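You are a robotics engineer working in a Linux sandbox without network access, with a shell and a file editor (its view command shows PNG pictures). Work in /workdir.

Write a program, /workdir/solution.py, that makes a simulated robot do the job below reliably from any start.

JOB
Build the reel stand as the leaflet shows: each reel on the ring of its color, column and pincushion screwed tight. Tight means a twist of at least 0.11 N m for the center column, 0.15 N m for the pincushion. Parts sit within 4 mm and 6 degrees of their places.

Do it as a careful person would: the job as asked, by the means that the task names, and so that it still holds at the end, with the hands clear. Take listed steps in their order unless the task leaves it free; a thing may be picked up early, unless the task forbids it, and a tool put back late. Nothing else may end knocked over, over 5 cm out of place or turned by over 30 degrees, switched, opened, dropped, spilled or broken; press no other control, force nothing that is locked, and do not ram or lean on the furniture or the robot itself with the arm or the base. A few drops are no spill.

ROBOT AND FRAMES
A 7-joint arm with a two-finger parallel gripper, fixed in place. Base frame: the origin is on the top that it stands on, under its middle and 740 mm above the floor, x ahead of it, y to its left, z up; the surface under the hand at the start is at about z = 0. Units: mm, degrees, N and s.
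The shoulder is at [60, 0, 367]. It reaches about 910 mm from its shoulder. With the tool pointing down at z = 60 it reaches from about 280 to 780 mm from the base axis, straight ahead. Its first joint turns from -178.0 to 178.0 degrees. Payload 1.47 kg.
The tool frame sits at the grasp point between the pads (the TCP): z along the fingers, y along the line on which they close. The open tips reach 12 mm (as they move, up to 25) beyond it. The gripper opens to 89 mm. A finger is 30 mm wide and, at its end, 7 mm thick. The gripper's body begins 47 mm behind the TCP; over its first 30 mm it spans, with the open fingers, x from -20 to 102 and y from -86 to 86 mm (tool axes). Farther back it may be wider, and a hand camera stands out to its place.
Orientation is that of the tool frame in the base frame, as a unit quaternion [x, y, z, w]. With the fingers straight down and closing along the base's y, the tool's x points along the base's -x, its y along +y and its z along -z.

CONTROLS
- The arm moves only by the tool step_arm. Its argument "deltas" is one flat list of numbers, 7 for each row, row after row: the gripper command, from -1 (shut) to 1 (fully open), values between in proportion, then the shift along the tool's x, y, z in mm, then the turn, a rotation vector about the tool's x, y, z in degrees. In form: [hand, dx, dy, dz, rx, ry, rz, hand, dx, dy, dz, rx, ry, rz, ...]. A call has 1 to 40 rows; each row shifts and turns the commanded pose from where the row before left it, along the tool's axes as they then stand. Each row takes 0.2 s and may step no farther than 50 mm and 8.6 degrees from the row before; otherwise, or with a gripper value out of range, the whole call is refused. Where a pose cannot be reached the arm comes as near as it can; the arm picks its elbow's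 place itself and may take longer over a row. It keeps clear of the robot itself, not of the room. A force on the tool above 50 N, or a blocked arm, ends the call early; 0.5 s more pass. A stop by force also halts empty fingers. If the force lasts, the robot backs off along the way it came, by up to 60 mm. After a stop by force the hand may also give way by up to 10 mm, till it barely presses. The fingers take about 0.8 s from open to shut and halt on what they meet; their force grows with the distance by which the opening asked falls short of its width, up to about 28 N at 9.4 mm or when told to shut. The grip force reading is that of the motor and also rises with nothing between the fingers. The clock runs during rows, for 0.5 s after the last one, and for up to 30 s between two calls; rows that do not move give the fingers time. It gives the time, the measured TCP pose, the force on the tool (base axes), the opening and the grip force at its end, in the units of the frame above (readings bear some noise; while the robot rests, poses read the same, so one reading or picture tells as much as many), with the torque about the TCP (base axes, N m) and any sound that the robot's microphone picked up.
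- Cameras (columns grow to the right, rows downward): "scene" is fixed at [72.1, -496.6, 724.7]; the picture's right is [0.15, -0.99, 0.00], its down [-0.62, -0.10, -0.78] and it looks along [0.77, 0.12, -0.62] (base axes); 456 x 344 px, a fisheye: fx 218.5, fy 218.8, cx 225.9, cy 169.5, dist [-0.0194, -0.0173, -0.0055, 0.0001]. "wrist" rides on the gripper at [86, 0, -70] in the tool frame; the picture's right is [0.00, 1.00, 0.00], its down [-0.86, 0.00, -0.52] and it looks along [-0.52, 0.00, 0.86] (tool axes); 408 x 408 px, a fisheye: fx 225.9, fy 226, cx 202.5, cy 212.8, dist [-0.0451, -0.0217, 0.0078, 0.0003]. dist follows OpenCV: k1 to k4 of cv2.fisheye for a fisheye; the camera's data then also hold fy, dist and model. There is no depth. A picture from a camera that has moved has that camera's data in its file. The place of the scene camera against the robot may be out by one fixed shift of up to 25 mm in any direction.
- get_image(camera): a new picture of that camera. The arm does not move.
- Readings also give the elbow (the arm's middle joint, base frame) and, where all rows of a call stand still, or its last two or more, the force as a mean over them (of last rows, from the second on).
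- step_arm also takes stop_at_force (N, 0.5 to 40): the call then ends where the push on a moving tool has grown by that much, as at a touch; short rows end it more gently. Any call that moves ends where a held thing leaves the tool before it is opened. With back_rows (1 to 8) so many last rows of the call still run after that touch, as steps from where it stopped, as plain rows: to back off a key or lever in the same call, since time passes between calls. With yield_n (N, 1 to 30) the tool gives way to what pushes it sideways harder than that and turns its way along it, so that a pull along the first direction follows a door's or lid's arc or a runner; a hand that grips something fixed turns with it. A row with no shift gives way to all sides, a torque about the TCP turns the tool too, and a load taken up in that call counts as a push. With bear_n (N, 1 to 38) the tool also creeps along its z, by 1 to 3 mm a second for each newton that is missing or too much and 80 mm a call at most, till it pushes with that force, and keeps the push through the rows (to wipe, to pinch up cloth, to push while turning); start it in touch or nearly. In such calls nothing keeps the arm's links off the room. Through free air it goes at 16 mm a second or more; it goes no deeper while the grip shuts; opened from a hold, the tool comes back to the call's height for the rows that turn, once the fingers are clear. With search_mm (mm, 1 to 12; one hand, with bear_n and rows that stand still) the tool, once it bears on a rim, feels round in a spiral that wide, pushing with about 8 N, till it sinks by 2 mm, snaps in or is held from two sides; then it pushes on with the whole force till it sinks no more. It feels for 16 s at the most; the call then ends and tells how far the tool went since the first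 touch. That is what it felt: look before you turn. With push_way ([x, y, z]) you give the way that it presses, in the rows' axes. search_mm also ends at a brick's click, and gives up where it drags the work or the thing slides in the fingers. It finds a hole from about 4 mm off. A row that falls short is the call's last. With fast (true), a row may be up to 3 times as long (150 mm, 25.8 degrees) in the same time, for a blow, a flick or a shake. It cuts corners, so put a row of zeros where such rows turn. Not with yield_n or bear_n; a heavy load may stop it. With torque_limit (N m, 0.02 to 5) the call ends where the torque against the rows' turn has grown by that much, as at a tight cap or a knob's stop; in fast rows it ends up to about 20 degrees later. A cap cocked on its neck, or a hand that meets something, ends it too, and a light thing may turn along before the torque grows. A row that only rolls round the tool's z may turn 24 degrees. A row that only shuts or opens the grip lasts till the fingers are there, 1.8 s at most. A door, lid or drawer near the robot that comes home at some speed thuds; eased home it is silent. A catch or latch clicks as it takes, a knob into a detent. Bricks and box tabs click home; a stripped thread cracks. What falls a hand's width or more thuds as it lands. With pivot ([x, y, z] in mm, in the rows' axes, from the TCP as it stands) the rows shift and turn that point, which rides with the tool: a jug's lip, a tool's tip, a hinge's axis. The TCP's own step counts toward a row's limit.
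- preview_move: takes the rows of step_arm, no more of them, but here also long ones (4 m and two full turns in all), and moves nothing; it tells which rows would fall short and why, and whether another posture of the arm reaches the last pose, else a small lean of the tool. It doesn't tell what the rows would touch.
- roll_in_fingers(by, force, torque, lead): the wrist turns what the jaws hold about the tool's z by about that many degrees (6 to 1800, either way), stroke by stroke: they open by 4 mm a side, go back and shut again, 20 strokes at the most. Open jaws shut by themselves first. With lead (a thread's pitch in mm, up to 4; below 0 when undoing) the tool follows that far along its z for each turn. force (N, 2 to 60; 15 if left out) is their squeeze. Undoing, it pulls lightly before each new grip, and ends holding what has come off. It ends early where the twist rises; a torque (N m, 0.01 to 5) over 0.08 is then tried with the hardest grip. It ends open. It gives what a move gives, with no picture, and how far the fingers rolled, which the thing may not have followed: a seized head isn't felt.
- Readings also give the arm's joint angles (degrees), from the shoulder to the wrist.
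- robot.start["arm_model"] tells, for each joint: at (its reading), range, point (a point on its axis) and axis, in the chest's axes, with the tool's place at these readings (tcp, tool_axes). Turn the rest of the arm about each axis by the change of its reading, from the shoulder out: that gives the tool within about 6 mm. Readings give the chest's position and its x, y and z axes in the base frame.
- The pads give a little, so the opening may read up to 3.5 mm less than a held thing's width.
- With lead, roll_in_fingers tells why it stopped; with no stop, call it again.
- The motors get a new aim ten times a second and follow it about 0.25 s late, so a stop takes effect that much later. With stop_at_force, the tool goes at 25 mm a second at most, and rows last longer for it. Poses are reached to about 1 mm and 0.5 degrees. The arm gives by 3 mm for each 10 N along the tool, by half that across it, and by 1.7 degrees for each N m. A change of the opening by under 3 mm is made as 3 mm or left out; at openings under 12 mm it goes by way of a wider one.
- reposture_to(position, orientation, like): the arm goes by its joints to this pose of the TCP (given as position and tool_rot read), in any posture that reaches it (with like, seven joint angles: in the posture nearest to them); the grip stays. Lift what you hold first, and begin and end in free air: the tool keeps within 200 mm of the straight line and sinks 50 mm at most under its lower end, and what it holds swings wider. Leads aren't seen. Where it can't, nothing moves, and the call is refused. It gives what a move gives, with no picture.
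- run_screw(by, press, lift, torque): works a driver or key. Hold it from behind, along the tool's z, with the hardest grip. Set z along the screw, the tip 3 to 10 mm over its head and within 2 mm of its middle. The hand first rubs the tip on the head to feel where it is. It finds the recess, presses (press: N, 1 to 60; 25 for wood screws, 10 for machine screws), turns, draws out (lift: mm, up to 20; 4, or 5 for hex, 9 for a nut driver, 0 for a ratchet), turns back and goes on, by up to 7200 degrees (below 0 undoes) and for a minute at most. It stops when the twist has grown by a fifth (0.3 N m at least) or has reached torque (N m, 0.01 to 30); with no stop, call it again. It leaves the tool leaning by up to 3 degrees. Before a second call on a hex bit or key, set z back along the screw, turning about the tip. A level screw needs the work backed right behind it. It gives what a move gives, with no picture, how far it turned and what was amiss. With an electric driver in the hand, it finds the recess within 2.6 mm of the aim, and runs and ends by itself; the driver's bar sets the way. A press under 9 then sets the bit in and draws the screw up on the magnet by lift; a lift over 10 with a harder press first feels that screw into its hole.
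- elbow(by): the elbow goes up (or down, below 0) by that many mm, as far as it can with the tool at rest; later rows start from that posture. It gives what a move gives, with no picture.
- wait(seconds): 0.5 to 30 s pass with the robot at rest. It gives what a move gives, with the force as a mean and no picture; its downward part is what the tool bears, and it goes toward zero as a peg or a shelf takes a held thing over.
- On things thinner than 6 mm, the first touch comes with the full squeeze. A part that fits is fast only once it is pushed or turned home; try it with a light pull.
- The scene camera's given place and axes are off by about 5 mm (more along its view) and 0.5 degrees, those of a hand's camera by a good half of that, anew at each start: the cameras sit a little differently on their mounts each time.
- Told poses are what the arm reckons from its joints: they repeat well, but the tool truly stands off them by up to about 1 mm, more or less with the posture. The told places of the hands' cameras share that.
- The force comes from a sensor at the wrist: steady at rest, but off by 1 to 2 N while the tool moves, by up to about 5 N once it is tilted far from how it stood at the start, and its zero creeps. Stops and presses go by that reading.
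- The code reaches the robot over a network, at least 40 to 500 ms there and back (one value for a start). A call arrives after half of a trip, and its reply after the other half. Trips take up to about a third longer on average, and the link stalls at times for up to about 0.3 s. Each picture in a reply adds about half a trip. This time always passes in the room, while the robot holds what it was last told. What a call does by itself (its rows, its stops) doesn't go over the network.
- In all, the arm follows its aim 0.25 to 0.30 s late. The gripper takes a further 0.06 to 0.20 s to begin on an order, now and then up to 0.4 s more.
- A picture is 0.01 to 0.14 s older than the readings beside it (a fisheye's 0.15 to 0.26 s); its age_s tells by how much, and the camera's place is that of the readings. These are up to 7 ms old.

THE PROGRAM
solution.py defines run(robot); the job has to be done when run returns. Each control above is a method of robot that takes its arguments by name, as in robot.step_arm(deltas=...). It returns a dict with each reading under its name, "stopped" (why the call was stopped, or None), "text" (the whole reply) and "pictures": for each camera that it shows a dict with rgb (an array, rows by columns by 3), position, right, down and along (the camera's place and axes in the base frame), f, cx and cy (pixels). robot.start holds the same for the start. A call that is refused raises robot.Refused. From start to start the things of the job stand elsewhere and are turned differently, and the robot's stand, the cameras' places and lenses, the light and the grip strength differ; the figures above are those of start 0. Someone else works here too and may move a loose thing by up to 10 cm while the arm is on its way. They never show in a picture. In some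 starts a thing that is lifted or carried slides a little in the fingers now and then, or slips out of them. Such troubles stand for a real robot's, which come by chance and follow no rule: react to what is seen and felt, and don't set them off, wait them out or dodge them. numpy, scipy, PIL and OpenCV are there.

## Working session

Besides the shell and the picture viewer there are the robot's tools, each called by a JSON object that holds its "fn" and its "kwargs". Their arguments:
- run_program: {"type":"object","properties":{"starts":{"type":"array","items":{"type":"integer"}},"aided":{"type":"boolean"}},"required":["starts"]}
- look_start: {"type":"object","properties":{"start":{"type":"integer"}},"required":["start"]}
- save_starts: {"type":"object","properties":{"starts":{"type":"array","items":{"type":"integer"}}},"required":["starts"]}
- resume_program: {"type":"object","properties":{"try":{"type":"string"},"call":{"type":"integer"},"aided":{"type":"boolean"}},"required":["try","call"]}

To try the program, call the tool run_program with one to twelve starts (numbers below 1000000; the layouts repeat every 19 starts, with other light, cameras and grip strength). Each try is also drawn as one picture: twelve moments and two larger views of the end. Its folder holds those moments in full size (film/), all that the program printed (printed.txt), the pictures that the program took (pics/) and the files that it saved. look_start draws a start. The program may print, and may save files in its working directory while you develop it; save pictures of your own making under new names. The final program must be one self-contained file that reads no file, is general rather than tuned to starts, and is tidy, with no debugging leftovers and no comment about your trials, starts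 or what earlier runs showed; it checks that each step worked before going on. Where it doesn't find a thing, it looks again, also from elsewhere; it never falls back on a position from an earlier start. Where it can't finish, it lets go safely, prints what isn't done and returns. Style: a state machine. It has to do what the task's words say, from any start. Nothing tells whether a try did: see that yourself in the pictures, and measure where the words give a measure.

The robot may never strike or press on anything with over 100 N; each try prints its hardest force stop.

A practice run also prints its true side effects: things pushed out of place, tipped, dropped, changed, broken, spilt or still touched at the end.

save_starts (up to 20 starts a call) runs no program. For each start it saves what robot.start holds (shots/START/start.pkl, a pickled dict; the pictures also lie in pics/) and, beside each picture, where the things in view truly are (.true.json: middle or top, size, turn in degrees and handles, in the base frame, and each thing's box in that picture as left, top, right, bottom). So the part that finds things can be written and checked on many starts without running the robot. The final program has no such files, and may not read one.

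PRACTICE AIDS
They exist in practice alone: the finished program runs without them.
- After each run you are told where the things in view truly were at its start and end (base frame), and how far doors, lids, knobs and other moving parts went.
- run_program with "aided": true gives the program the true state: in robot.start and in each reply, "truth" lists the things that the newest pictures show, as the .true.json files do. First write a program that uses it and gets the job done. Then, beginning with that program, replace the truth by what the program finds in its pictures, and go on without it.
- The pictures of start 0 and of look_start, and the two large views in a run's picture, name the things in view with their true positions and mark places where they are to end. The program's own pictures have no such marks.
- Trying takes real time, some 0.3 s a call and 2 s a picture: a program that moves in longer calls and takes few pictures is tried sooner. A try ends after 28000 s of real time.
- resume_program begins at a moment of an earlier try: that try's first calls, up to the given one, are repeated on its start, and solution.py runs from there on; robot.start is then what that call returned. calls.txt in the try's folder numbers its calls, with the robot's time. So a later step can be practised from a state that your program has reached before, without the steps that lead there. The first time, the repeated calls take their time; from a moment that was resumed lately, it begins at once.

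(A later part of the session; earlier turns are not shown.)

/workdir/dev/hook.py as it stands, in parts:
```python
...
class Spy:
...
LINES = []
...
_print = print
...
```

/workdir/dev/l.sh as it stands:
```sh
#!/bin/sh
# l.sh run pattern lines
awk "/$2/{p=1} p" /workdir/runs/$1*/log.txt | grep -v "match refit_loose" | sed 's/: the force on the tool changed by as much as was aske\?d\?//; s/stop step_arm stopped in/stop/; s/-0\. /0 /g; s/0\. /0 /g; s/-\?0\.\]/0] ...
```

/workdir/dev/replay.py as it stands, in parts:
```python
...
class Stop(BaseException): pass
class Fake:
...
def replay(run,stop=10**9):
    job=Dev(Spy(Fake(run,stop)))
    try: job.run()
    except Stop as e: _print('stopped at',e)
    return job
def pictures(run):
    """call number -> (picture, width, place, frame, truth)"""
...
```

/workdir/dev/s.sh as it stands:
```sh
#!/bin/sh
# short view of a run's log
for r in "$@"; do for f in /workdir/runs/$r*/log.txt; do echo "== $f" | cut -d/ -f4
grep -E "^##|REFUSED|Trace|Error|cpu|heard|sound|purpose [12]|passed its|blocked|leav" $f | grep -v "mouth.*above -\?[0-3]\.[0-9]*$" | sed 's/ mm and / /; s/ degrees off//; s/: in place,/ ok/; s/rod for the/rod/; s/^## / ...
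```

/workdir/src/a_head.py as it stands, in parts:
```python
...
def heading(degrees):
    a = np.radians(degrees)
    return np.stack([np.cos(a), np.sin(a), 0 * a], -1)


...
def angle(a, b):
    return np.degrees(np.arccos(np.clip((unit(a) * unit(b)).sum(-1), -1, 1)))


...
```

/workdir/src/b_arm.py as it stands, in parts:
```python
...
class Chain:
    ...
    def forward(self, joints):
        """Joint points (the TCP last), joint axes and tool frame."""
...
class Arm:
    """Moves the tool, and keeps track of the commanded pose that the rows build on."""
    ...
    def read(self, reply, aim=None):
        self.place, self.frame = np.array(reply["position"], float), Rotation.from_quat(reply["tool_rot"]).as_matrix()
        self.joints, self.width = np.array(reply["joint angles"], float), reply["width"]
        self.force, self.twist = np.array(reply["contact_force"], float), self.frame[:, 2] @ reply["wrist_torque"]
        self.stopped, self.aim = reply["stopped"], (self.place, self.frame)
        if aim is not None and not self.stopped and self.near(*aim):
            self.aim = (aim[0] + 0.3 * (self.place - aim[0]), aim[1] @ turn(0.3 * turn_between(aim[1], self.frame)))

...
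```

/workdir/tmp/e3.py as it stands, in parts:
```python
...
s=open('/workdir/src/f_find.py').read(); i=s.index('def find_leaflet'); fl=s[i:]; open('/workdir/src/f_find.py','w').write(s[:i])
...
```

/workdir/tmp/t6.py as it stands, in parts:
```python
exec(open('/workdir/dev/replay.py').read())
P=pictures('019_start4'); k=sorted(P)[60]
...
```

{"fn": "run_program", "kwargs": {"starts": [19,1,2,3,5,6,7,8], "aided": true}}

```text
start 19: the program ran to its end; ended at 1192 s after 701 calls; force stops 0; side effects: none; picture: runs/020_start19/film.png
truly, at the start (base frame, mm): brass rod middle [332.0, -134.0, 52.0], turned 91.0 degrees; cotton reel middle [260.0, -130.0, 31.0], turned 16.0 degrees; brass rod middle [333.0, -184.0, 52.0], turned 91.0 degrees; cotton reel middle [267.0, -272.0, 31.0], turned -14.0 degrees; brass rod middle [334.0, -234.0, 52.0], turned 91.0 degrees; cotton reel middle [166.0, -140.0, 23.0], turned 74.0 degrees; top plate middle [288.0, -709.0, 26.0], turned -95.0 degrees; thimble middle [220.0, -653.0, 19.0], turned 85.0 degrees; center column middle [406.0, -541.0, 13.0], turned 12.0 degrees; pincushion middle [253.0, -590.0, 31.0], turned 85.0 degrees; stand foot middle [280.0, -420.0, 21.0], turned -90.0 degrees; reel board middle [293.0, -185.0, 16.0], turned -89.0 degrees; top parts board middle [292.0, -664.0, 9.0], turned -95.0 degrees; stand leaflet middle [521.0, -604.0, 133.0], turned -92.0 degrees
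truly, at the end (base frame, mm): cotton reel middle [320.0, -419.0, 49.0], turned 99.0 degrees; cotton reel middle [260.0, -456.0, 49.0], turned -10.0 degrees; top plate middle [280.0, -420.0, 95.0], turned -91.0 degrees; thimble middle [215.0, -420.0, 37.0], turned -25.0 degrees; pincushion middle [280.0, -420.0, 127.0], turned 96.0 degrees; stand foot middle [280.0, -420.0, 21.0], turned -90.0 degrees; stand leaflet middle [522.0, -605.0, 133.0], turned -92.0 degrees; top parts board middle [292.0, -664.0, 9.0], turned -95.0 degrees; reel board middle [293.0, -185.0, 16.0], turned -89.0 degrees
The reel stand is built.

start 1: the program ran to its end; ended at 1300 s after 723 calls; force stops 0; side effects: none; picture: runs/020_start1/film.png
truly, at the start (base frame, mm): brass rod middle [700.0, 233.0, 52.0], turned 45.0 degrees; cotton reel middle [641.0, 364.0, 23.0], turned 175.0 degrees; brass rod middle [665.0, 198.0, 52.0], turned 45.0 degrees; cotton reel middle [755.0, 211.0, 23.0], turned -109.0 degrees; brass rod middle [629.0, 162.0, 52.0], turned 45.0 degrees; cotton reel middle [708.0, 319.0, 27.0], turned 179.0 degrees; top plate middle [280.0, -124.0, 26.0], turned -126.0 degrees; thimble middle [251.0, -41.0, 19.0], turned 54.0 degrees; center column middle [363.0, -216.0, 13.0], turned 138.0 degrees; pincushion middle [311.0, -4.0, 31.0], turned 54.0 degrees; stand foot middle [467.0, 71.0, 21.0], turned -135.0 degrees; top parts board middle [307.0, -87.0, 9.0], turned -126.0 degrees; stand leaflet middle [466.0, -309.0, 133.0], turned -136.0 degrees; reel board middle [636.0, 226.0, 16.0], turned -135.0 degrees
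truly, at the end (base frame, mm): cotton reel middle [477.0, 109.0, 49.0], turned -75.0 degrees; cotton reel middle [496.0, 42.0, 49.0], turned 67.0 degrees; brass rod middle [496.0, 42.0, 54.0], turned 97.0 degrees; cotton reel middle [425.0, 60.0, 49.0], turned 155.0 degrees; top plate middle [280.0, -124.0, 26.0], turned -126.0 degrees; center column middle [467.0, 71.0, 71.0], turned 154.0 degrees; pincushion middle [311.0, -4.0, 31.0], turned 54.0 degrees; small neck band middle [826.0, 188.0, 2.0], its own corners [[758.0, 138.0, 5.0], [812.0, 103.0, 1.0], [814.0, 104.0, 4.0], [759.0, 138.0, 7.0]], 56% lying open; reel board middle [636.0, 226.0, 16.0], turned -135.0 degrees; stand foot middle [467.0, 71.0, 21.0], turned -135.0 degrees; grey cardigan middle [816.0, 469.0, 28.0], its own corners (two of the hem, then the upper outer ends) [[874.0, 516.0, 3.0], [810.0, 364.0, 3.0], [777.0, 432.0, 5.0], [777.0, 511.0, 2.0]], the middle of its top edge [876.0, 448.0, 2.0], 16% lying open
Not done: thimble, top plate, pincushion.

start 2: the program ran to its end; ended at 262 s after 185 calls; force stops 0; side effects: none; picture: runs/020_start2/film.png
truly, at the start (base frame, mm): brass rod middle [523.0, 127.0, 52.0], turned 45.0 degrees; cotton reel middle [513.0, 246.0, 23.0], turned 37.0 degrees; brass rod middle [488.0, 92.0, 52.0], turned 45.0 degrees; cotton reel middle [317.0, 103.0, 23.0], turned 135.0 degrees; brass rod middle [453.0, 57.0, 52.0], turned 45.0 degrees; cotton reel middle [572.0, 203.0, 23.0], turned 173.0 degrees; top plate middle [105.0, -245.0, 26.0], turned -132.0 degrees; thimble middle [86.0, -159.0, 19.0], turned 48.0 degrees; center column middle [241.0, -294.0, 13.0], turned 126.0 degrees; pincushion middle [150.0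, -129.0, 31.0], turned 48.0 degrees; reel board middle [460.0, 120.0, 16.0], turned -135.0 degrees; small neck band middle [635.0, 69.0, 2.0], its own corners [[554.0, 37.0, 1.0], [600.0, -10.0, 1.0], [603.0, -11.0, 2.0], [555.0, 35.0, 3.0]], 56% lying open; stand foot middle [290.0, -35.0, 21.0], turned -135.0 degrees; grey cardigan middle [639.0, 363.0, 28.0], its own corners (two of the hem, then the upper outer ends) [[697.0, 410.0, 3.0], [633.0, 258.0, 3.0], [600.0, 326.0, 5.0], [600.0, 405.0, 2.0]], the middle of its top edge [699.0, 342.0, 2.0], 16% lying open
truly, at the end (base frame, mm): cotton reel middle [513.0, 246.0, 23.0], turned 37.0 degrees; cotton reel middle [317.0, 103.0, 23.0], turned 135.0 degrees; top plate middle [105.0, -245.0, 26.0], turned -132.0 degrees; thimble middle [86.0, -159.0, 19.0], turned 48.0 degrees; center column middle [241.0, -294.0, 13.0], turned 126.0 degrees; pincushion middle [150.0, -129.0, 31.0], turned 48.0 degrees; stand leaflet middle [307.0, -398.0, 133.0], turned -131.0 degrees; top parts board middle [136.0, -211.0, 9.0], turned -132.0 degrees; stand foot middle [290.0, -35.0, 21.0], turned -135.0 degrees
Not done: centre column, rod for the green reel, rod for the red reel, rod for the blue reel, green reel, red reel, blue reel, thimble, top plate, pincushion.

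start 3: the program ran to its end; ended at 942 s after 680 calls; force stops 0; side effects: none; picture: runs/020_start3/film.png
truly, at the start (base frame, mm): brass rod middle [615.0, 187.0, 52.0], turned 41.0 degrees; cotton reel middle [460.0, 271.0, 23.0], turned 23.0 degrees; brass rod middle [578.0, 154.0, 52.0], turned 41.0 degrees; cotton reel middle [508.0, 155.0, 31.0], turned -27.0 degrees; brass rod middle [540.0, 121.0, 52.0], turned 41.0 degrees; cotton reel middle [506.0, 337.0, 23.0], turned 56.0 degrees; top plate middle [173.0, -180.0, 26.0], turned -135.0 degrees; thimble middle [158.0, -94.0, 19.0], turned 45.0 degrees; center column middle [321.0, -119.0, 21.0], turned 174.0 degrees; pincushion middle [223.0, -67.0, 31.0], turned 45.0 degrees; stand foot middle [361.0, 35.0, 21.0], turned -135.0 degrees; reel board middle [551.0, 184.0, 16.0], turned -139.0 degrees; small neck band middle [705.0, 139.0, 2.0], its own corners [[625.0, 108.0, 1.0], [671.0, 61.0, 1.0], [673.0, 60.0, 2.0], [626.0, 106.0, 3.0]], 56% lying open
truly, at the end (base frame, mm): brass rod middle [320.0, 24.0, 54.0], turned 126.0 degrees; cotton reel middle [371.0, 75.0, 49.0], turned 158.0 degrees; brass rod middle [371.0, 75.0, 54.0], turned 46.0 degrees; cotton reel middle [389.0, 6.0, 49.0], turned -22.0 degrees; brass rod middle [389.0, 6.0, 54.0], turned -44.0 degrees; cotton reel middle [321.0, 24.0, 49.0], turned -48.0 degrees; top plate middle [173.0, -180.0, 26.0], turned -135.0 degrees; thimble middle [158.0, -94.0, 19.0], turned 45.0 degrees; center column middle [360.0, 35.0, 71.0], turned -131.0 degrees; pincushion middle [223.0, -67.0, 31.0], turned 45.0 degrees; top parts board middle [205.0, -149.0, 9.0], turned -135.0 degrees; stand foot middle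 [360.0, 35.0, 21.0], turned -135.0 degrees; stand leaflet middle [432.0, -287.0, 133.0], turned -140.0 degrees; orange shorts middle [-49.0, -297.0, 42.0], its own corners (two of the hem, then the upper outer ends) [[-64.0, -244.0, 1.0], [-99.0, -327.0, 1.0], [-40.0, -341.0, 4.0], [-5.0, -305.0, 1.0]], the middle of its top edge [17.0, -335.0, 2.0], 19% lying open
Not done: thimble, top plate, pincushion.

start 5: the program ran to its end; ended at 155 s after 121 calls; force stops 4, the hardest at 50 N; side effects: none; picture: runs/020_start5/film.png
truly, at the start (base frame, mm): brass rod middle [559.0, 92.0, 52.0], turned 45.0 degrees; cotton reel middle [418.0, 141.0, 27.0], turned 162.0 degrees; brass rod middle [523.0, 56.0, 52.0], turned 45.0 degrees; cotton reel middle [625.0, 46.0, 19.0], turned -127.0 degrees; brass rod middle [488.0, 21.0, 52.0], turned 45.0 degrees; cotton reel middle [585.0, 188.0, 23.0], turned 85.0 degrees; top plate middle [138.0, -286.0, 26.0], turned -135.0 degrees; center column middle [231.0, -381.0, 13.0], turned -70.0 degrees; pincushion middle [187.0, -173.0, 31.0], turned 45.0 degrees; reel board middle [495.0, 85.0, 16.0], turned -135.0 degrees; stand foot middle [325.0, -71.0, 21.0], turned -135.0 degrees; small neck band middle [671.0, 33.0, 2.0], its own corners [[590.0, 2.0, 1.0], [636.0, -46.0, 1.0], [639.0, -47.0, 2.0], [591.0, -1.0, 3.0]], 56% lying open
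truly, at the end (base frame, mm): cotton reel middle [418.0, 141.0, 27.0], turned 162.0 degrees; cotton reel middle [625.0, 46.0, 19.0], turned -127.0 degrees; cotton reel middle [585.0, 188.0, 23.0], turned 85.0 degrees; top plate middle [138.0, -286.0, 26.0], turned -135.0 degrees; thimble middle [122.0, -200.0, 19.0], turned 45.0 degrees; center column middle [81.0, -600.0, 13.0], turned -33.0 degrees; pincushion middle [187.0, -173.0, 31.0], turned 45.0 degrees; orange shorts middle [-85.0, -403.0, 42.0], its own corners (two of the hem, then the upper outer ends) [[-99.0, -350.0, 1.0], [-134.0, -433.0, 1.0], [-75.0, -447.0, 4.0], [-41.0, -411.0, 1.0]], the middle of its top edge [-19.0, -441.0, 2.0], 19% lying open; stand leaflet middle [344.0, -442.0, 133.0], turned -135.0 degrees
Not done: centre column, rod for the green reel, rod for the red reel, rod for the blue reel, green reel, red reel, blue reel, thimble, top plate, pincushion.

start 6: the program ran to its end; ended at 1199 s after 726 calls; force stops 0; side effects: none; picture: runs/020_start6/film.png
truly, at the start (base frame, mm): brass rod middle [660.0, -330.0, 52.0], turned 0.0 degrees; cotton reel middle [748.0, -171.0, 23.0], turned 149.0 degrees; cotton reel middle [527.0, -196.0, 23.0], turned 165.0 degrees; cotton reel middle [748.0, -276.0, 23.0], turned -179.0 degrees; top plate middle [92.0, -287.0, 26.0], turned 179.0 degrees; thimble middle [142.0, -216.0, 19.0], turned -1.0 degrees; center column middle [221.0, -413.0, 13.0], turned -74.0 degrees; pincushion middle [207.0, -243.0, 31.0], turned -1.0 degrees; stand leaflet middle [194.0, -556.0, 133.0], turned 177.0 degrees; top parts board middle [137.0, -287.0, 9.0], turned 179.0 degrees; stand foot middle [380.0, -280.0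, 21.0], turned 180.0 degrees
truly, at the end (base frame, mm): cotton reel middle [415.0, -258.0, 49.0], turned -175.0 degrees; cotton reel middle [344.0, -261.0, 49.0], turned 172.0 degrees; top plate middle [379.0, -280.0, 95.0], turned -180.0 degrees; thimble middle [379.0, -216.0, 37.0], turned -121.0 degrees; center column middle [380.0, -280.0, 71.0], turned -115.0 degrees; pincushion middle [380.0, -280.0, 127.0], turned 7.0 degrees; stand foot middle [380.0, -280.0, 21.0], turned -180.0 degrees; reel board middle [610.0, -290.0, 16.0], turned 180.0 degrees; top parts board middle [137.0, -287.0, 9.0], turned 179.0 degrees; stand leaflet middle [194.0, -556.0, 133.0], turned 177.0 degrees; small neck band middle [697.0, -450.0, 2.0], its own corners [[618.0, -415.0, 1.0], [617.0, -481.0, 1.0], [618.0, -484.0, 2.0], [618.0, -418.0, 3.0]], 56% lying open
The reel stand is built.

start 7: the program ran to its end; ended at 223 s after 152 calls; force stops 0; side effects: none; picture: runs/020_start7/film.png
truly, at the start (base frame, mm): brass rod middle [638.0, 157.0, 52.0], turned 49.0 degrees; cotton reel middle [492.0, 226.0, 23.0], turned 15.0 degrees; brass rod middle [605.0, 120.0, 52.0], turned 49.0 degrees; cotton reel middle [444.0, 94.0, 27.0], turned -108.0 degrees; brass rod middle [572.0, 82.0, 52.0], turned 49.0 degrees; cotton reel middle [557.0, 309.0, 23.0], turned 83.0 degrees; top plate middle [209.0, -216.0, 26.0], turned -135.0 degrees; thimble middle [193.0, -129.0, 19.0], turned 45.0 degrees; pincushion middle [258.0, -103.0, 31.0], turned 45.0 degrees; reel board middle [575.0, 146.0, 16.0], turned -131.0 degrees; grey cardigan middle [745.0, 399.0, 28.0], its own corners (two of the hem, then the upper outer ends) [[803.0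, 445.0, 3.0], [739.0, 293.0, 3.0], [706.0, 361.0, 5.0], [706.0, 440.0, 2.0]], the middle of its top edge [805.0, 377.0, 2.0], 16% lying open; stand foot middle [396.0, 0.0, 21.0], turned -135.0 degrees
truly, at the end (base frame, mm): brass rod middle [638.0, 157.0, 52.0], turned 49.0 degrees; cotton reel middle [492.0, 226.0, 23.0], turned 15.0 degrees; brass rod middle [605.0, 120.0, 52.0], turned 49.0 degrees; cotton reel middle [444.0, 94.0, 27.0], turned -108.0 degrees; brass rod middle [572.0, 82.0, 52.0], turned 49.0 degrees; cotton reel middle [557.0, 309.0, 23.0], turned 83.0 degrees; top plate middle [209.0, -216.0, 26.0], turned -135.0 degrees; thimble middle [193.0, -129.0, 19.0], turned 45.0 degrees; center column middle [137.0, -350.0, 45.0], turned -173.0 degrees; pincushion middle [258.0, -103.0, 31.0], turned 45.0 degrees; orange shorts middle [-14.0, -332.0, 42.0], its own corners (two of the hem, then the upper outer ends) [[-29.0, -279.0, 1.0], [-64.0, -363.0, 1.0], [-5.0, -377.0, 4.0], [30.0, -341.0, 1.0]], the middle of its top edge [52.0, -370.0, 2.0], 19% lying open; top parts board middle [240.0, -184.0, 9.0], turned -135.0 degrees; stand leaflet middle [439.0, -342.0, 133.0], turned -133.0 degrees
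Not done: centre column, rod for the green reel, rod for the red reel, rod for the blue reel, green reel, red reel, blue reel, thimble, top plate, pincushion.

start 8: the program ran to its end; ended at 1178 s after 696 calls; force stops 0; side effects: none; picture: runs/020_start8/film.png
truly, at the start (base frame, mm): brass rod middle [654.0, -333.0, 52.0], turned 2.0 degrees; cotton reel middle [704.0, -184.0, 23.0], turned 28.0 degrees; brass rod middle [604.0, -335.0, 52.0], turned 2.0 degrees; cotton reel middle [552.0, -197.0, 23.0], turned 149.0 degrees; brass rod middle [554.0, -337.0, 52.0], turned 2.0 degrees; cotton reel middle [732.0, -305.0, 17.0], turned 103.0 degrees; top plate middle [95.0, -306.0, 26.0], turned -178.0 degrees; thimble middle [142.0, -233.0, 19.0], turned 2.0 degrees; center column middle [194.0, -341.0, 21.0], turned -98.0 degrees; pincushion middle [208.0, -257.0, 31.0], turned 2.0 degrees
truly, at the end (base frame, mm): cotton reel middle [415.0, -258.0, 49.0], turned -34.0 degrees; cotton reel middle [381.0, -320.0, 49.0], turned 0.0 degrees; cotton reel middle [343.0, -259.0, 49.0], turned 85.0 degrees; top plate middle [381.0, -279.0, 95.0], turned -180.0 degrees; thimble middle [380.0, -214.0, 37.0], turned 61.0 degrees; pincushion middle [380.0, -279.0, 127.0], turned -30.0 degrees; stand foot middle [380.0, -279.0, 21.0], turned 180.0 degrees; reel board middle [603.0, -295.0, 16.0], turned -178.0 degrees; top parts board middle [140.0, -305.0, 9.0], turned -178.0 degrees; stand leaflet middle [139.0, -517.0, 133.0], turned 180.0 degrees; small neck band middle [697.0, -450.0, 2.0], its own corners [[618.0, -415.0, 1.0], [617.0, -481.0, 1.0], [618.0, -484.0, 2.0], [618.0, -418.0, 3.0]], 56% lying open
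The reel stand is built.
```

```bash
cd /workdir; dev/s.sh 020
```

```text
020_start1
held [-6.4 0. 17.6] 45.00 w 26.10 purpose 1 [ -4. 32. -12. 130. -44. 51. 155.];centre column ok 1.7 0.2, tightened with 0.29 N m;rod green reel ok 0.3 0.9;rod red reel ok 0.5 0.5;rod blue reel ok 0.5 0.5;green reel ok 1.2 1.2;red reel ok 1.5 0.7;blue reel ok 1.3 0.9;7 thimble: the fingers missed it;thimble: it has moved;Not done: thimble, top plate, pincushion.;cpu 77;
020_start19
held [-8.9 0. 19.3] 44.80 w 25.90 purpose 1 [-44. 53. -8. 116. 17. -33. 18.];centre column ok 0.8 0.2, tightened with 0.34 N m;rod green reel ok 0.7 0.5;rod red reel ok 1.0 0.8;rod blue reel ok 1.0 0.8;green reel ok 1.0 1.4;red reel ok 1.8 0.6;blue reel ok 1.2 1.0;SLID [-0.6 -2.1 -0.6] at 488;thimble ok 0.9 0.2;held [-6.7 0. 24.2] 15.30 w 33.50 purpose 1 [-72. 64. 0. 63. 0. 38. -2.];top plate ok 0.9 0.4;pincushion ok 1.5 0.8, tightened with 0.58 N m;The reel stand is built.;cpu 62;
020_start2
8 centre column: the hand cannot get at it;Not done: centre column, rod green reel, rod for the red reel, rod for the blue reel, green reel, red reel, bl;cpu 29;
020_start3
held [-9.2 0. 18.8] 44.70 w 26.00 purpose 1 [ 10. 20. -7. 151. -62. 48. 154.];centre column ok 0.9 0.1, tightened with 0.23 N m;rod green reel ok 0.3 0.6;rod red reel ok 0.3 0.2;rod blue reel ok 1.6 3.3;green reel ok 1.0 1.1;red reel ok 0.9 0.5;blue reel ok 0.9 0.8;8 thimble: it has moved;Not done: thimble, top plate, pincushion.;cpu 80;
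020_start5
held [-12.3 0. 24.1] 89.90 w 25.30 purpose 2 [-65. 23. -1. 154. 2. -17. 92.];stop step_arm stopped in row 1: the force on the tool passed its limit at 50 N (the [ 0. -558.4 136.9] [ 0.3 ;centre column: the arm was stopped (stopped in row 1: the force on the tool passed its limit at 50 N (the read;2 centre column: there is no room to put it down;stop reposture_to the force on the tool passed its limit at 50 N (the readings are from [ 6.2 -569.5 217.1] [;centre column: the arm was stopped (the force on the tool passed its limit at 50 N (the readings are from afte;3 centre column: there is no room to put it down;stop reposture_to the force on the tool passed its limit at 50 N (the readings are from [ 9.3 -575.7 323.2] [;centre column: the arm was stopped (the force on the tool passed its limit at 50 N (the readings are from afte;Not done: centre column, rod green reel, rod for the red reel, rod for the blue reel, green reel, red reel, bl;stop reposture_to the force on the tool passed its limit at 50 N (the readings are from [ 10.6 -580.4 312.9] ;heard: thud;cpu 25;
020_start6
held [-13.4 0. 14. ] 89.80 w 25.70 purpose 2 [-66. 27. -1. 133. 2. 20. -86.];held [-7.7 0. 16.9] 44.80 w 25.90 purpose 1 [ -2. 48. 2. 133. 1. -46. -2.];centre column ok 1.5 0.3, tightened with 0.24 N m;rod green reel ok 0.3 0.2;rod red reel ok 0.5 0.5;rod blue reel ok 0.5 0.9;green reel ok 0.8 1.5;heard: thud;red reel: the arm was stopped (the held thing left the tool; the commanded pose is now the measured one);red reel ok 0.5 0.5;blue reel ok 0.7 0.9;thimble ok 1.1 0.2;top plate ok 1.4 0.5;pincushion ok 1.9 0.7, tightened with 0.48 N m;The reel stand is built.;cpu 61;
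020_start7
REFUSED reposture_to it found no way there; nothing moved;centre column: the arm does not reach its goal;REFUSED reposture_to it found no way there; nothing moved;held [-0.8 0. 22.8] 45.00 w 25.70 purpose 1 [-102. 37. 23. 167. -19. -48. -35.];3  REFUSED reposture_to it found no way there; nothing moved;7 centre column: the arm does not reach its goal;Not done: centre column, rod green reel, rod for the red reel, rod for the blue reel, green reel, red reel, bl;cpu 23;
020_start8
held [-9.2 0. 19.5] 44.90 w 26.10 purpose 1 [ -99. 24. 9. 143. 74. 45. -147.];centre column ok 1.2 0.1, tightened with 0.23 N m;rod green reel ok 1.0 0.3;rod red reel ok 0.7 0.2;rod blue reel ok 0.9 3.4;green reel ok 1.0 1.1;red reel ok 0.8 0.1;held [ 6.8 0. 29.6] 44.80 w 33.30 purpose 1 [-50. 64. 27. 80. 44. 24. -90.];blue reel ok 0.7 0.3;thimble ok 1.8 0.1;top plate ok 0.9 0.2;pincushion ok 1.5 0.4, tightened with 0.58 N m;The reel stand is built.;cpu 67;
```

```bash
cd /workdir; dev/l.sh 020_start5 "find_foot" 34; echo; dev/l.sh 020_start7 "find_foot" 50
```

```text
[0 0s] find_foot centre column
 find foot [(1.05, [326, -69, 13], 0), (0.36, [644, 76, 13], 0)]
[13 15s] measure_foot centre column
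 mount [0.62, -1.24, 0.04, -0.18, 0.23, -0.02] 9 T[ 0.5 0.2 -0.4] tilt 0/0 [(array([ 272.4, -369.8, 0 ]), 315)]
[29 35s] survey centre column
 find pincushion [(0.89, [187, -173, 31], 0), (0.32, [429, 143, 22], 0)]
 find top plate [(0.9, [138, -286, 26], 0)]
 find green reel [(0.7, [624, 47, 18], 85), (0.47, [353, -96, 30], 42), (0.41, [622, 49, 49], 0)]
 find red reel [(0.81, [417, 142, 29], 14), (0.43, [-17, -392, 23], 0), (0.41, [339, -39, 49], 0)]
 find blue reel [(0.81, [584, 188, 23], 0)]
 find rod [(0.6, [558, 92, 50], 0), (0.59, [523, 57, 52], 0), (0.58, [488, 21, 52], 0)]
 find centre column [(0.77, [231, -381, 13], 89)]
 find thimble [(0.64, [121, -201, 19], 0)]
 loose [('pinc', [187, -173, 31], 0), ('top ', [138, -286, 26], 0), ('gree', [624, 47, 18], 85), ('red ', [417, 142, 29], 14), ('blue', [584, 188, 23]
[50 61s] begin_step centre column
[50 61s] locate centre column
 find centre column [(0.82, [231, -381, 13], 90)]
[62 94s] pick centre column
 part [ 230.7 -381.2 12.8] T[-0.3 -0.2 -0.2] tilt 90/90
 match pick centre column 0.76
 stop row 12 [ 219.6 -384.4 35.1] [0 0.5 0.1] [-0.07, 0.02, -0.01] 40.90
 tt0 [-12.2 -0.3 25.6]
 held [-12.3 0 24.1] 89.90 w 25.30 purpose 2 [-65. 23. -1. 154. 2. -17. 92.]
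[78 117s] set_down centre column
 inhand [ 0 0 0] [0 0 0] m 0.56 T[ 0.2 0 1.5] tilt 90/89 tt [-12.1 0.6 25.5]
 stop row 1: the force on the tool passed its limit at 50 N (the [ 0 -558.4 136.9] [ 0.3 2. -3.2] [-0.26, -0.06, -0.07] 25.30
## centre column: the arm was stopped (stopped in row 1: the force on the tool passed its limit at 50 N (the readings are from after the stop); the co
[84 124s] recover centre column
[86 126s] set_down centre column
 inhand [ 0 0 0] [0 0 0] m 0.63 T[-0.2 -0.9 1.8] tilt 93/93 tt [-13.3 0.5 25.9]
## centre column: there is no room to put it down
[88 127s] recover centre column
[90 130s] set_down centre column
 inhand [ 0 0 0] [0 0 0] m 0.59 T[-0.3 -0.6 1.5] tilt 93/93 tt [-12.9 0.2 25.5]

[0 0s] find_foot centre column
 find foot [(1.05, [395, 1, 13], 0)]
 find foot [(1.06, [394, -1, 13], 0)]
[16 20s] measure_foot centre column
 mount [-2.69, -0.7, 2.29, 0.16, 0.16, -0.23] 10 T[-0.1 -0.1 -0.4] tilt 0/0 [(array([ 370.3, -276.9, 0 ]), 316)]
[36 45s] survey centre column
 find pincushion [(0.87, [256, -103, 30], 0)]
 find top plate [(0.86, [209, -215, 26], 0)]
 find green reel [(0.83, [443, 93, 27], 52), (0.4, [425, -20, 49], 0), (0.31, [-25, 49, 49], 0)]
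 find red reel [(0.93, [492, 226, 23], 0)]
 find blue reel [(0.8, [558, 309, 23], 0)]
 find rod [(0.56, [572, 82, 51], 1), (0.54, [604, 120, 51], 0), (0.52, [638, 157, 50], 0)]
 find centre column [(0.76, [259, -303, 20], 81)]
 find thimble [(0.63, [192, -129, 19], 0)]
 loose [('pinc', [256, -103, 30], 0), ('top ', [209, -215, 26], 0), ('gree', [443, 93, 27], 52), ('red ', [492, 226, 23], 0), ('blue', [558, 309, 23],
[55 70s] begin_step centre column
[55 70s] locate centre column
 find centre column [(0.75, [259, -302, 20], 81)]
[65 92s] pick centre column
 part [ 258.5 -302.3 19.9] T[-0.5 -0.3 -0.1] tilt 81/81
 REFUSED reposture_to it found no way there; nothing moved
## centre column: the arm does not reach its goal
[73 110s] recover centre column
[74 111s] locate centre column
 REFUSED reposture_to it found no way there; nothing moved
 find centre column [(0.77, [259, -303, 20], 81)]
[92 139s] pick centre column
 part [ 259.1 -302.7 19.5] T[ 0.1 -0.7 -0.5] tilt 81/81
 match pick centre column 0.71
 stop row 12 [ 249.7 -296.8 36.1] [ 0.1 -0.8 1.1] [0.1, 0.02, 0.02] 40.50
 tt0 [-1.1 -0.3 21.9]
 held [-0.8 0 22.8] 45.00 w 25.70 purpose 1 [-102. 37. 23. 167. -19. -48. -35.]
[108 171s] set_down centre column
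 inhand [0 0 0] [ 0 0 0] m 0.74 T[ 0.9 -0.1 -0.2] tilt 81/81 tt [-1.3 0.4 22.2]
 REFUSED reposture_to it found no way there; nothing moved
 REFUSED reposture_to it found no way there; nothing moved
 REFUSED reposture_to it found no way there; nothing moved
## centre column: the arm does not reach its goal
[116 181s] recover centre column
## centre column: the arm does not reach its goal
[120 185s] recover centre column
## centre column: the arm does not reach its goal
[124 189s] recover centre column
## centre column: the arm does not reach its goal
[128 194s] recover centre column
## centre column: the arm does not reach its goal
[132 198s] recover centre column
## centre column: the arm does not reach its goal
[136 201s] recover centre column
## centre column: the arm does not reach its goal
```

View /workdir/runs/020_start5/film.png

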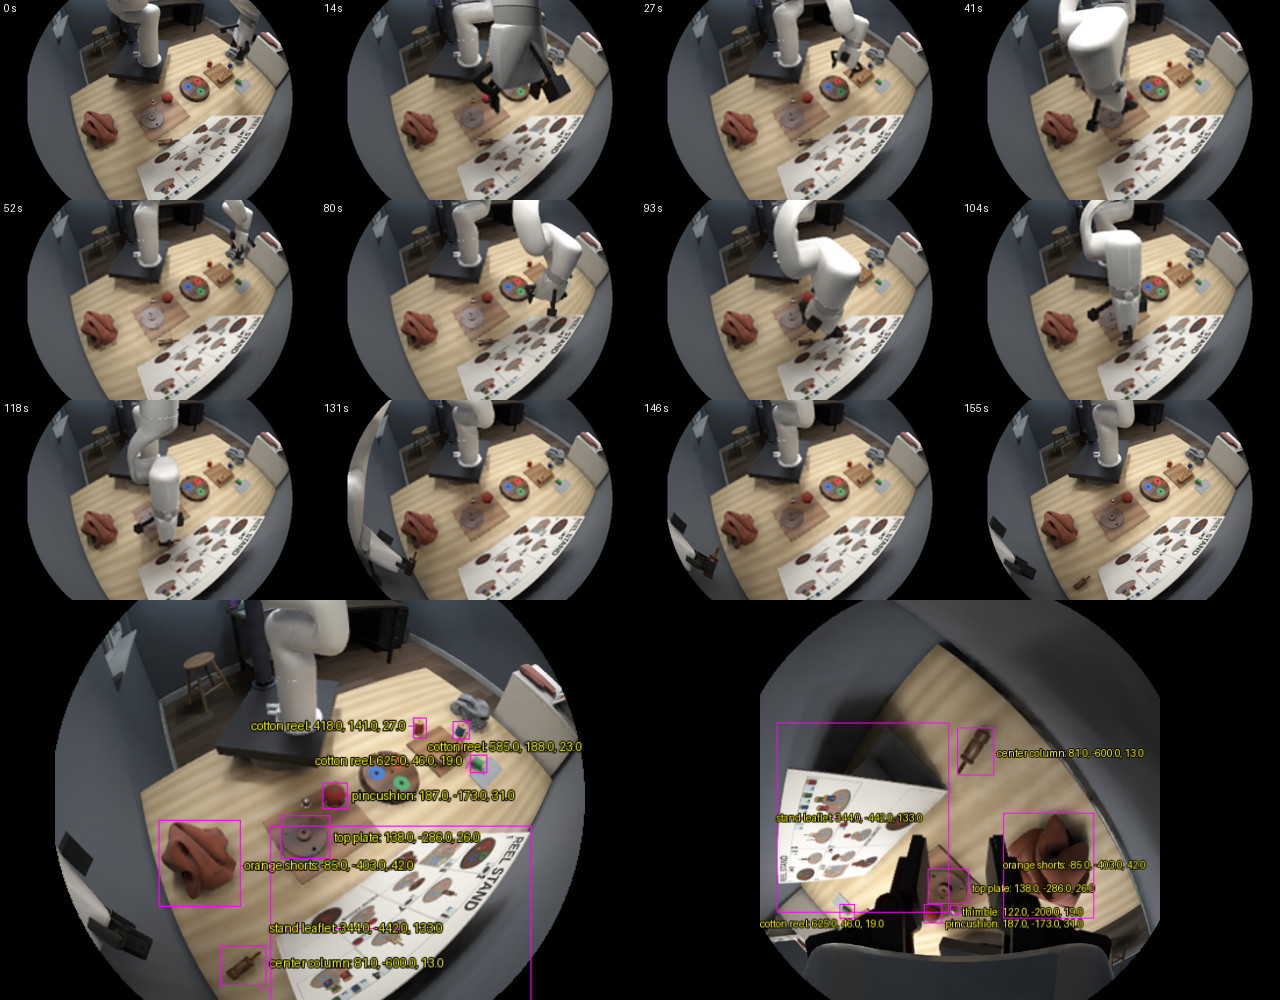

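```bash
cd /workdir; export OMP_NUM_THREADS=1 OPENBLAS_NUM_THREADS=1; cat > tmp/t7.py <<'E'
exec(open('/workdir/dev/replay.py').read())
sw=Arm.swing
def swing(s,P):
    if s.robot.n>60: _print(s.robot.n,'swing',s.joints.round(),s.place.round(),'->',[p.round().tolist() for p in P], s.chain.forward(P)[0][:,7].round().tolist())
    try: sw(s,P)
    finally:
        if s.robot.n>60: _print('    now',s.joints.round(),s.place.round(), [l for l in LINES[-3:] if 'REFUS' in l][-1:])
Arm.swing=swing
job=replay('020_start7',125)
_print(job.arm.chain.low,job.arm.chain.high)
E
python3 tmp/t7.py; dev/l.sh 020_start1 "begin_step thimble" 22;  dev/l.sh 020_start3 "begin_step thimble" 22
```

```text
62 swing [-62.   8.  -0. 145.  13.  32.  46.] [ 247. -324.  127.] -> [[-61.0, 0.0, 2.0, 160.0, 20.0, 15.0, 123.0]] [[236.0, -294.0, 127.0]]
    now [-54.   0.  -4. 160.  20.  15. 122.] [ 236. -294.  127.] []
68 swing [-63. -32.   1. 141.   6.  65. 135.] [ 236. -294.  368.] -> [[-157.0, 91.0, 134.0, 141.0, -65.0, 108.0, 102.0], [-134.0, -32.0, 35.0, 143.0, -121.0, -63.0, 85.0]] [[184.0, -311.0, 367.0], [231.0, -284.0, 367.0]]
    now [-162.  112.  134.  157.  -74.   95.   25.] [ 231. -284.  367.] ['   REFUSED reposture_to it found no way there; nothing moved']
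78 swing [-171.  105.  127.  160.  -74.   85.   22.] [ 235. -285.  347.] -> [[-134.0, 86.0, 123.0, 153.0, -21.0, 87.0, 28.0], [-167.0, 57.0, 134.0, 152.0, -0.0, 105.0, 27.0], [-58.0, -26.0, 2.0, 140.0, 0.0, 61.0, 3.0]] [[276.0, 11.0, 346.0], [174.0, -18.0, 346.0], [258.0, -301.0, 346.0]]
    now [-57. -26.   0. 140.  -0.  61.   4.] [ 258. -301.  346.] ['   REFUSED reposture_to it found no way there; nothing moved']
85 swing [-56.   3.  -1. 156.  -0.  16.   3.] [ 258. -301.  126.] -> [[-65.0, 4.0, 3.0, 153.0, 20.0, 24.0, 80.0]] [[235.0, -311.0, 127.0]]
    now [-53.   4.  -9. 153.  21.  24.  79.] [ 236. -310.  127.] ['   REFUSED reposture_to it found no way there; nothing moved']
88 swing [-53.   4.  -9. 152.  21.  24.  78.] [ 236. -311.  127.] -> [[-52.0, 4.0, -4.0, 152.0, 1.0, 25.0, 2.0], [-51.0, 4.0, 1.0, 151.0, -19.0, 25.0, -74.0]] [[256.0, -297.0, 127.0], [277.0, -286.0, 127.0]]
    now [-50.   5.  -1. 151. -19.  25. -74.] [ 278. -286.  126.] ['   REFUSED reposture_to it found no way there; nothing moved']
95 swing [-48. -23.   0. 133.  -8.  70. -85.] [ 277. -286.  367.] -> [[-164.0, 70.0, 130.0, 141.0, -50.0, 85.0, -22.0], [-133.0, -32.0, 35.0, 144.0, -120.0, -63.0, 84.0]] [[247.0, -286.0, 367.0], [231.0, -284.0, 367.0]]
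    now [-129.  -31.   32.  143. -121.  -61.   86.] [ 232. -284.  366.] []
111 swing [-126.   -2.   38.  166.  -76.  -31.   25.] [ 250. -295.  192.] -> [[-137.0, -15.0, 67.0, 148.0, 39.0, 41.0, -57.0], [-89.0, 12.0, 13.0, 125.0, -1.0, 65.0, -16.0], [-78.0, 31.0, 1.0, 100.0, -2.0, 93.0, -1.0]] [[203.0, -344.0, 193.0], [153.0, -372.0, 193.0], [140.0, -376.0, 193.0]]
    now [ -71.   60.  -11.   66. -174.  -95.  169.] [ 143. -376.  193.] ['   REFUSED reposture_to it found no way there; nothing moved']
stopped at 125 step_arm
[-167. -108. -167.   -3. -167.  -87. -167.] [167. 110. 167. 181. 167. 170. 167.]
[470 858s] begin_step thimble
[470 858s] locate thimble
 find thimble [(0.59, [747, 145, 6], 98), (0.53, [774, 113, 5], 94), (0.5, [846, 241, 5], 98)]
[484 882s] pick thimble
 part [746.8 144.6 6. ] 
 match pick thimble 0.47
## thimble: the fingers missed it
[497 910s] recover thimble
 letgo [ 16. 83. 0 33. -14. 66. -26.]
[501 915s] locate thimble
 find thimble [(0.59, [758, 129, 5], 97), (0.57, [795, 107, 16], 96), (0.49, [832, 226, 7], 95)]
[514 935s] pick thimble
 part [757.9 128.9 4.5] 
 match pick thimble 0.58
 stop row 12 [766.3 120.6 29.5] [-1.2 0 0.8] [-0.02, -0.14, -0.06] 32.70
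## thimble: the fingers missed it
[529 965s] recover thimble
 letgo [ 4. 74. 6. 50 8. 53. -134.]
[533 971s] locate thimble
 find thimble [(0.59, [766, 133, 6], 94), (0.56, [798, 107, 6], 91), (0.48, [790, 116, 11], 0)]
[545 988s] pick thimble
 part [765.6 132.9 5.7] 
[457 692s] begin_step thimble
[457 692s] locate thimble
 find thimble [(0.51, [-18, 342, 8], 95), (0.45, [32, 376, 35], 97), (0.44, [-51, 334, 34], 96)]
[469 705s] locate thimble
[469 705s] seek thimble
 find thimble [(0.56, [225, 480, 8], 96), (0.56, [213, 472, 16], 96), (0.52, [245, 503, 9], 95)]
[478 715s] locate thimble
 find thimble [(0.52, [237, 543, 15], 96), (0.52, [100, 483, 31], 93), (0.43, [93, 456, 33], 91)]
[488 729s] locate thimble
[488 729s] seek thimble
 find thimble [(0.54, [157, -95, 19], 0), (0.51, [162, -76, 10], 100), (0.4, [161, -96, 35], 98)]
[500 744s] locate thimble
 find thimble [(0.66, [158, -95, 19], 0)]
[510 756s] pick thimble
 part [157.5 -94.9 19. ] T[-0.5 -0.9 0 ] tilt 0/0
 match pick thimble 0.26
## thimble: it has moved
[518 767s] recover thimble
 letgo [-30 4. 2. 167. -18. 38. -5.]
[522 772s] locate thimble
 find thimble [(0.66, [157, -94, 19], 0)]
[535 783s] pick thimble
```

```bash
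cd /workdir; export OMP_NUM_THREADS=1 OPENBLAS_NUM_THREADS=1; cat dev/mont.py; sed -n '/def draw/,/NAMES/p' dev/data.py; cat > tmp/t8.py <<'E'
exec(open('/workdir/dev/replay.py').read())
ims=[]
for run,lo,hi in (('020_start3',500,519),('020_start1',470,490),('020_start2',50,66)):
    P=pictures(run); ims+=[cv2.putText(P[k][0]['rgb'][...,::-1].copy(),f'{run[4:]} {k}',(5,15),0,.5,(0,255,255)) for k in sorted(P) if lo<k<=hi][:4]
cv2.imwrite('tmp/v.png',np.vstack([np.hstack(ims[i:i+4]) for i in (0,4,8)]) if len(ims)==12 else np.hstack(ims))
E
python3 tmp/t8.py
```

```text
import sys,cv2,numpy as np
def mont(files,out,cols=3,s=1.5,crop=None):
    ims=[]
    for f in files:
        im=cv2.imread(f) if isinstance(f,str) else f
        if crop: im=im[crop[1]:crop[3],crop[0]:crop[2]]
        im=cv2.resize(im,None,fx=s,fy=s,interpolation=cv2.INTER_CUBIC)
        if isinstance(f,str): cv2.putText(im,f.split('/')[-1][:-4],(3,16),0,0.55,(0,255,255),1)
        ims.append(im)
    H=max(i.shape[0] for i in ims);W=max(i.shape[1] for i in ims)
    ims=[cv2.copyMakeBorder(i,0,H-i.shape[0],0,W-i.shape[1],0) for i in ims]
    while len(ims)%cols: ims.append(ims[0]*0)
    cv2.imwrite(out,np.vstack([np.hstack(ims[k:k+cols]) for k in range(0,len(ims),cols)]))
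if __name__=='__main__':
    cols=int(sys.argv[1]);s=float(sys.argv[2]);crop=eval(sys.argv[3])
    mont(sys.argv[4:],'tmp/a.png',cols,s,crop)
def draw(view,bodies,centre=None,half=45,zoom=4,others=()):
    c=view.pixels(bodies[0].middle if centre is None else centre)
    M=np.array([[zoom,0,zoom*(half-c[0])],[0,zoom,zoom*(half-c[1])]])
    g=view.rgb*(0.7+0.3*view.usable[...,None]); im=cv2.warpAffine(g,M,(2*half*zoom,)*2,flags=cv2.INTER_CUBIC)
    im=np.clip(im*max(1,110/(np.median(im)+1)),0,255).astype(np.uint8)[:,:,::-1].copy()
    for b in bodies:
        for p in view.pixels(b.outline(view,others)[0]): cv2.circle(im,tuple((M@[*p,1]).round().astype(int)),1,(255,255,0),-1)
    return im
def ortho(view,o,ex,ey,w,h,res,img=None):
    X,Y=np.meshgrid(np.arange(-w,w,res),np.arange(-h,h,res))
    return sample(view.rgb if img is None else img,view.pixels(np.array(o)+X[...,None]*np.array(ex)+Y[...,None]*np.array(ey)))
def bgr(a): return np.clip(a,0,255).astype(np.uint8)[:,:,::-1].copy()
NAMES={'cotton reel':None,'brass rod':ROD,'center column':COLUMN,'top plate':PLATE,'pincushion':CUSHION,'thimble':THIMBLE}
```

View /workdir/tmp/v.png

```text
read_image /workdir/tmp/v.png failed: ret.returncode=1, ret.stderr=b'convert: the picture is 4488x408 pixels; each side may be at most 4096\n'
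```

```bash
cd /workdir; export OMP_NUM_THREADS=1 OPENBLAS_NUM_THREADS=1; sed -i "s#^cv2.imwrite.*#mont(ims,'tmp/v.png',4,0.9)#" tmp/t8.py; python3 tmp/t8.py
```

```text
(no output)
```

View /workdir/tmp/v.png

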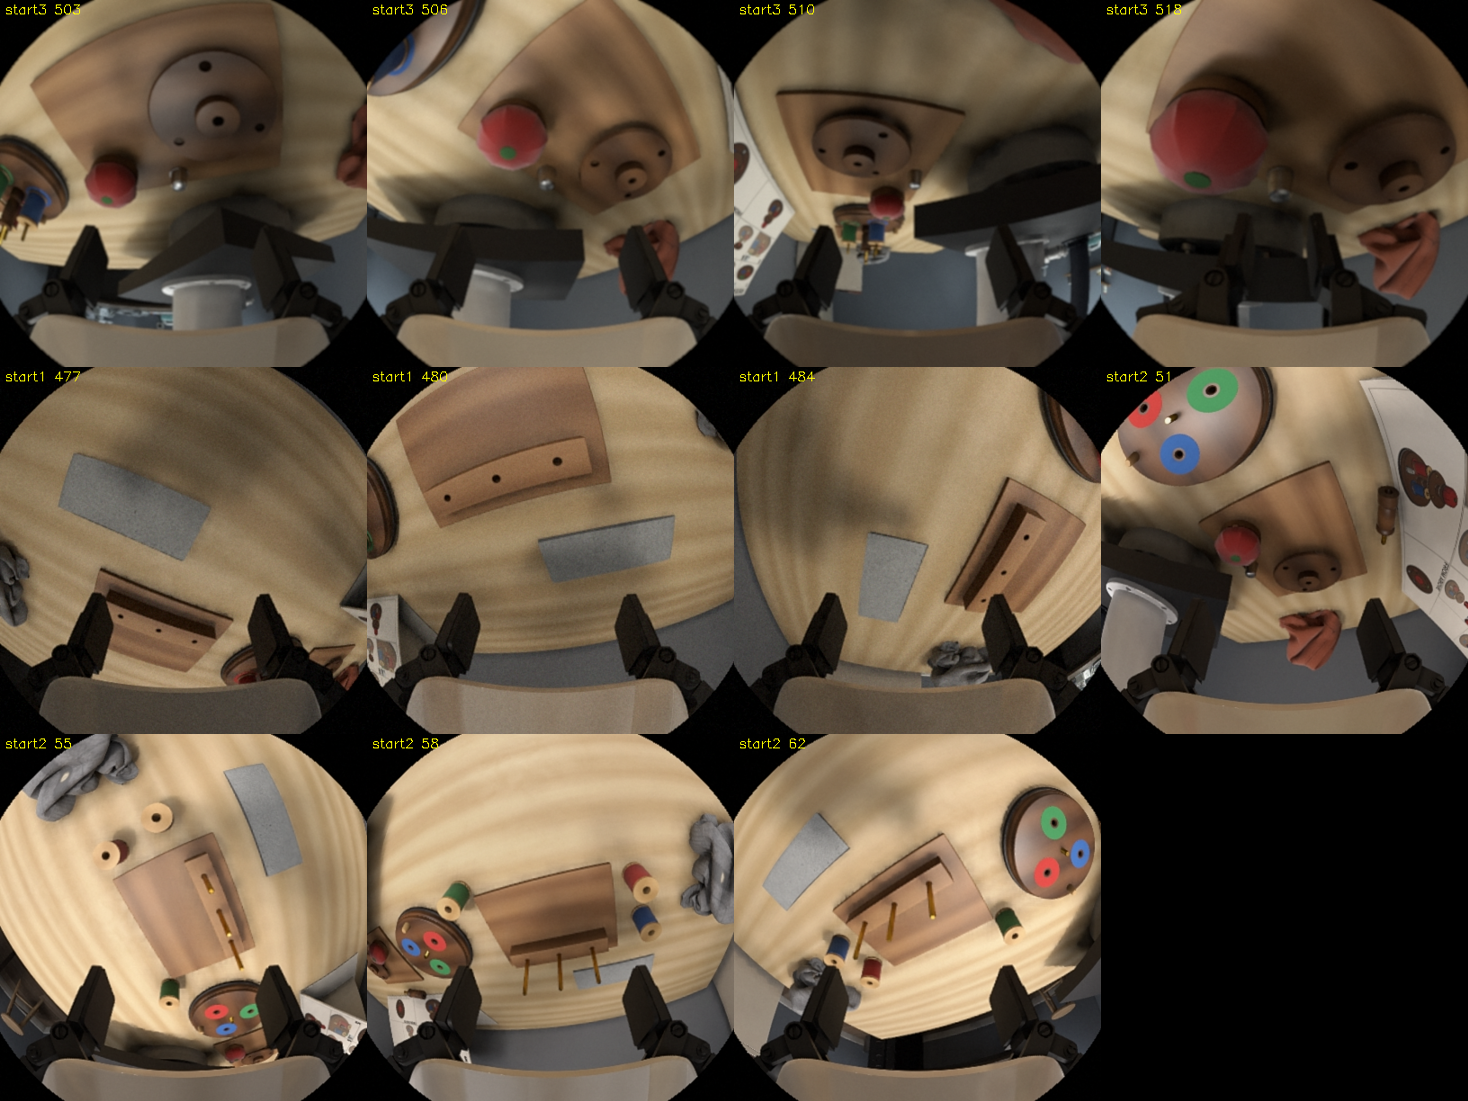

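```bash
cd /workdir; export OMP_NUM_THREADS=1 OPENBLAS_NUM_THREADS=1; cat tmp/t4.py; ls tmp/room*; cat > tmp/t9.py <<'E'
exec(open('/workdir/dev/replay.py').read())
import pickle
for run in ('020_start2','020_start5','020_start7','020_start6','020_start3','020_start1','020_start8','020_start19'):
    class D(Dev):
        def pick(self): raise Stop('pick')
    job=D(Spy(Fake(run)))
    try: job.run()
    except Stop: pass
    r=job.room; L=r.leaflet; b=job.part
    _print(run,'col',b.middle,b.axis,'leaf',L.front,round(L.yaw),'dist',round((b.middle-L.front)@heading(L.yaw)),'along',round((b.middle-L.front)@heading(L.yaw+90)),'ang',round(float(angle(b.axis,heading(L.yaw)))))
    pickle.dump(dict(stand=[(p.shape.name,p.place,p.frame) for p in r.stand.parts],loose=[(p.shape.name,p.place,p.frame) for p in r.loose],leaf=(L.front,L.yaw),rack=r.rack and (r.rack.middle,r.rack.half,r.rack.frame),ground=r.ground.__dict__,model=job.robot.start['arm_model'],joints=job.arm.joints),open(f'tmp/R{run[9:]}.pkl','wb'))
E
python3 tmp/t9.py
```

```text
import sys; sys.path.insert(0,'dev')
from data import *
chain=Chain(pickle.load(open('shots/0/start.pkl','rb'))['arm_model'])
shapes={s.name:s for s in [FOOT,ROD,COLUMN,PLATE,CUSHION,THIMBLE,*REELS.values()]}
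def odd(j): return f'{j.round().astype(int).tolist()}'.replace(' ','') if abs(j[2])>12 or j[3]>173 else ''
def go(room,now,j,hp):
    try: p,h=room.route(now,j,*hp,CRUISE); return f' h{h:.0f}'*int(h>260)
    except Trouble: return ' NOROUTE'
for n in [int(a) for a in sys.argv[1:]] or DATA:
    B,p,yaw,spots=pickle.load(open(f'tmp/room{n}.pkl','rb')); B=[Body(shapes[a],b,c) for a,b,c in B]
    room=Room(chain); room.stand=Stand(B[:1]); room.loose=B[1:]; room.ground=Ground.__new__(Ground); room.ground.__dict__=spots
    room.leaflet=Leaflet(p,yaw); line=f'{n}/L{n%19}'; t0=time.time(); now=np.array([0,0,0,130,0,50,0.])
    for st in leaflet_steps():
        body=[b for b in room.loose if b.shape is st.shape][0]; line+=' | '+st.name[:3]
        for again in range(4):
            try:
                _,_,now=room.vantage(body.middle,170,CRUISE,[],now); line+=' v'*bool(odd(now))+odd(now)
                g,purpose,shift=room.plan(body,st,now)
            except Trouble as e: line+=f' {e}'; break
            line+=go(room,now,g.joints,hand_points(g.opening))
            room.loose.remove(body)
            c,goal,pl,fr,j=room.placings(g.held,st.width,room.goals(purpose,st,g.held.carried(g.place,g.frame)),g.joints)
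            line+=f' {"FUS"[purpose]}{g.lean:.0f}/{g.cost:.1f}{odd(g.joints)}>{c:.1f}{odd(j)}' if purpose or g.lean or g.cost>2 or c>2 else ''
            line+=go(room,g.joints,j,hand_points(st.width,g.held)); now=j
            if purpose==FIT: room.stand=Stand(room.stand.parts+[goal.moved((st.home-st.rest)*UP)]); break
            body=goal; room.loose.append(body)
    print(line,round(time.time()-t0),flush=True)
tmp/room39.pkl
tmp/room40.pkl
tmp/room41.pkl
tmp/room42.pkl
tmp/room43.pkl
tmp/room45.pkl
tmp/room47.pkl
tmp/room49.pkl
tmp/room50.pkl
tmp/room51.pkl
tmp/room52.pkl
tmp/room53.pkl
tmp/room55.pkl
tmp/room57.pkl
020_start2 col [ 242.1 -293.9   12.9] [-0.8 -0.6  0. ] leaf [ 235.5 -335.     0. ] 319 dist -22 along 35 ang 103
020_start5 col [ 230.7 -381.2   12.8] [0.9 0.3 0. ] leaf [ 272.4 -369.8    0. ] 315 dist -21 along -37 ang 65
020_start7 col [ 258.5 -302.3   19.9] [-0.8  0.6  0.2] leaf [ 370.3 -276.9    0. ] 316 dist -63 along -96 ang 166
020_start6 col [ 220.7 -413.3   12.8] [-1.  -0.3 -0. ] leaf [ 199.2 -460.6    0. ] 267 dist -48 along 19 ang 71
020_start3 col [ 320.6 -120.6   20.8] [ 0.1  1.  -0. ] leaf [ 371.  -214.8    0. ] 310 dist -105 along 22 ang 134
020_start1 col [ 362.1 -216.7   12.8] [0.7 0.7 0. ] leaf [ 399.7 -241.2    0. ] 314 dist -44 along -10 ang 93
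020_start8 col [ 194.5 -340.7   21. ] [-1.   0.1 -0. ] leaf [ 139.1 -422.     0. ] 270 dist -81 along 55 ang 98
020_start19 col [ 405.8 -541.2   12.8] [-0.2  1.  -0. ] leaf [ 427.1 -600.     0. ] 358 dist -23 along 58 ang 104
```

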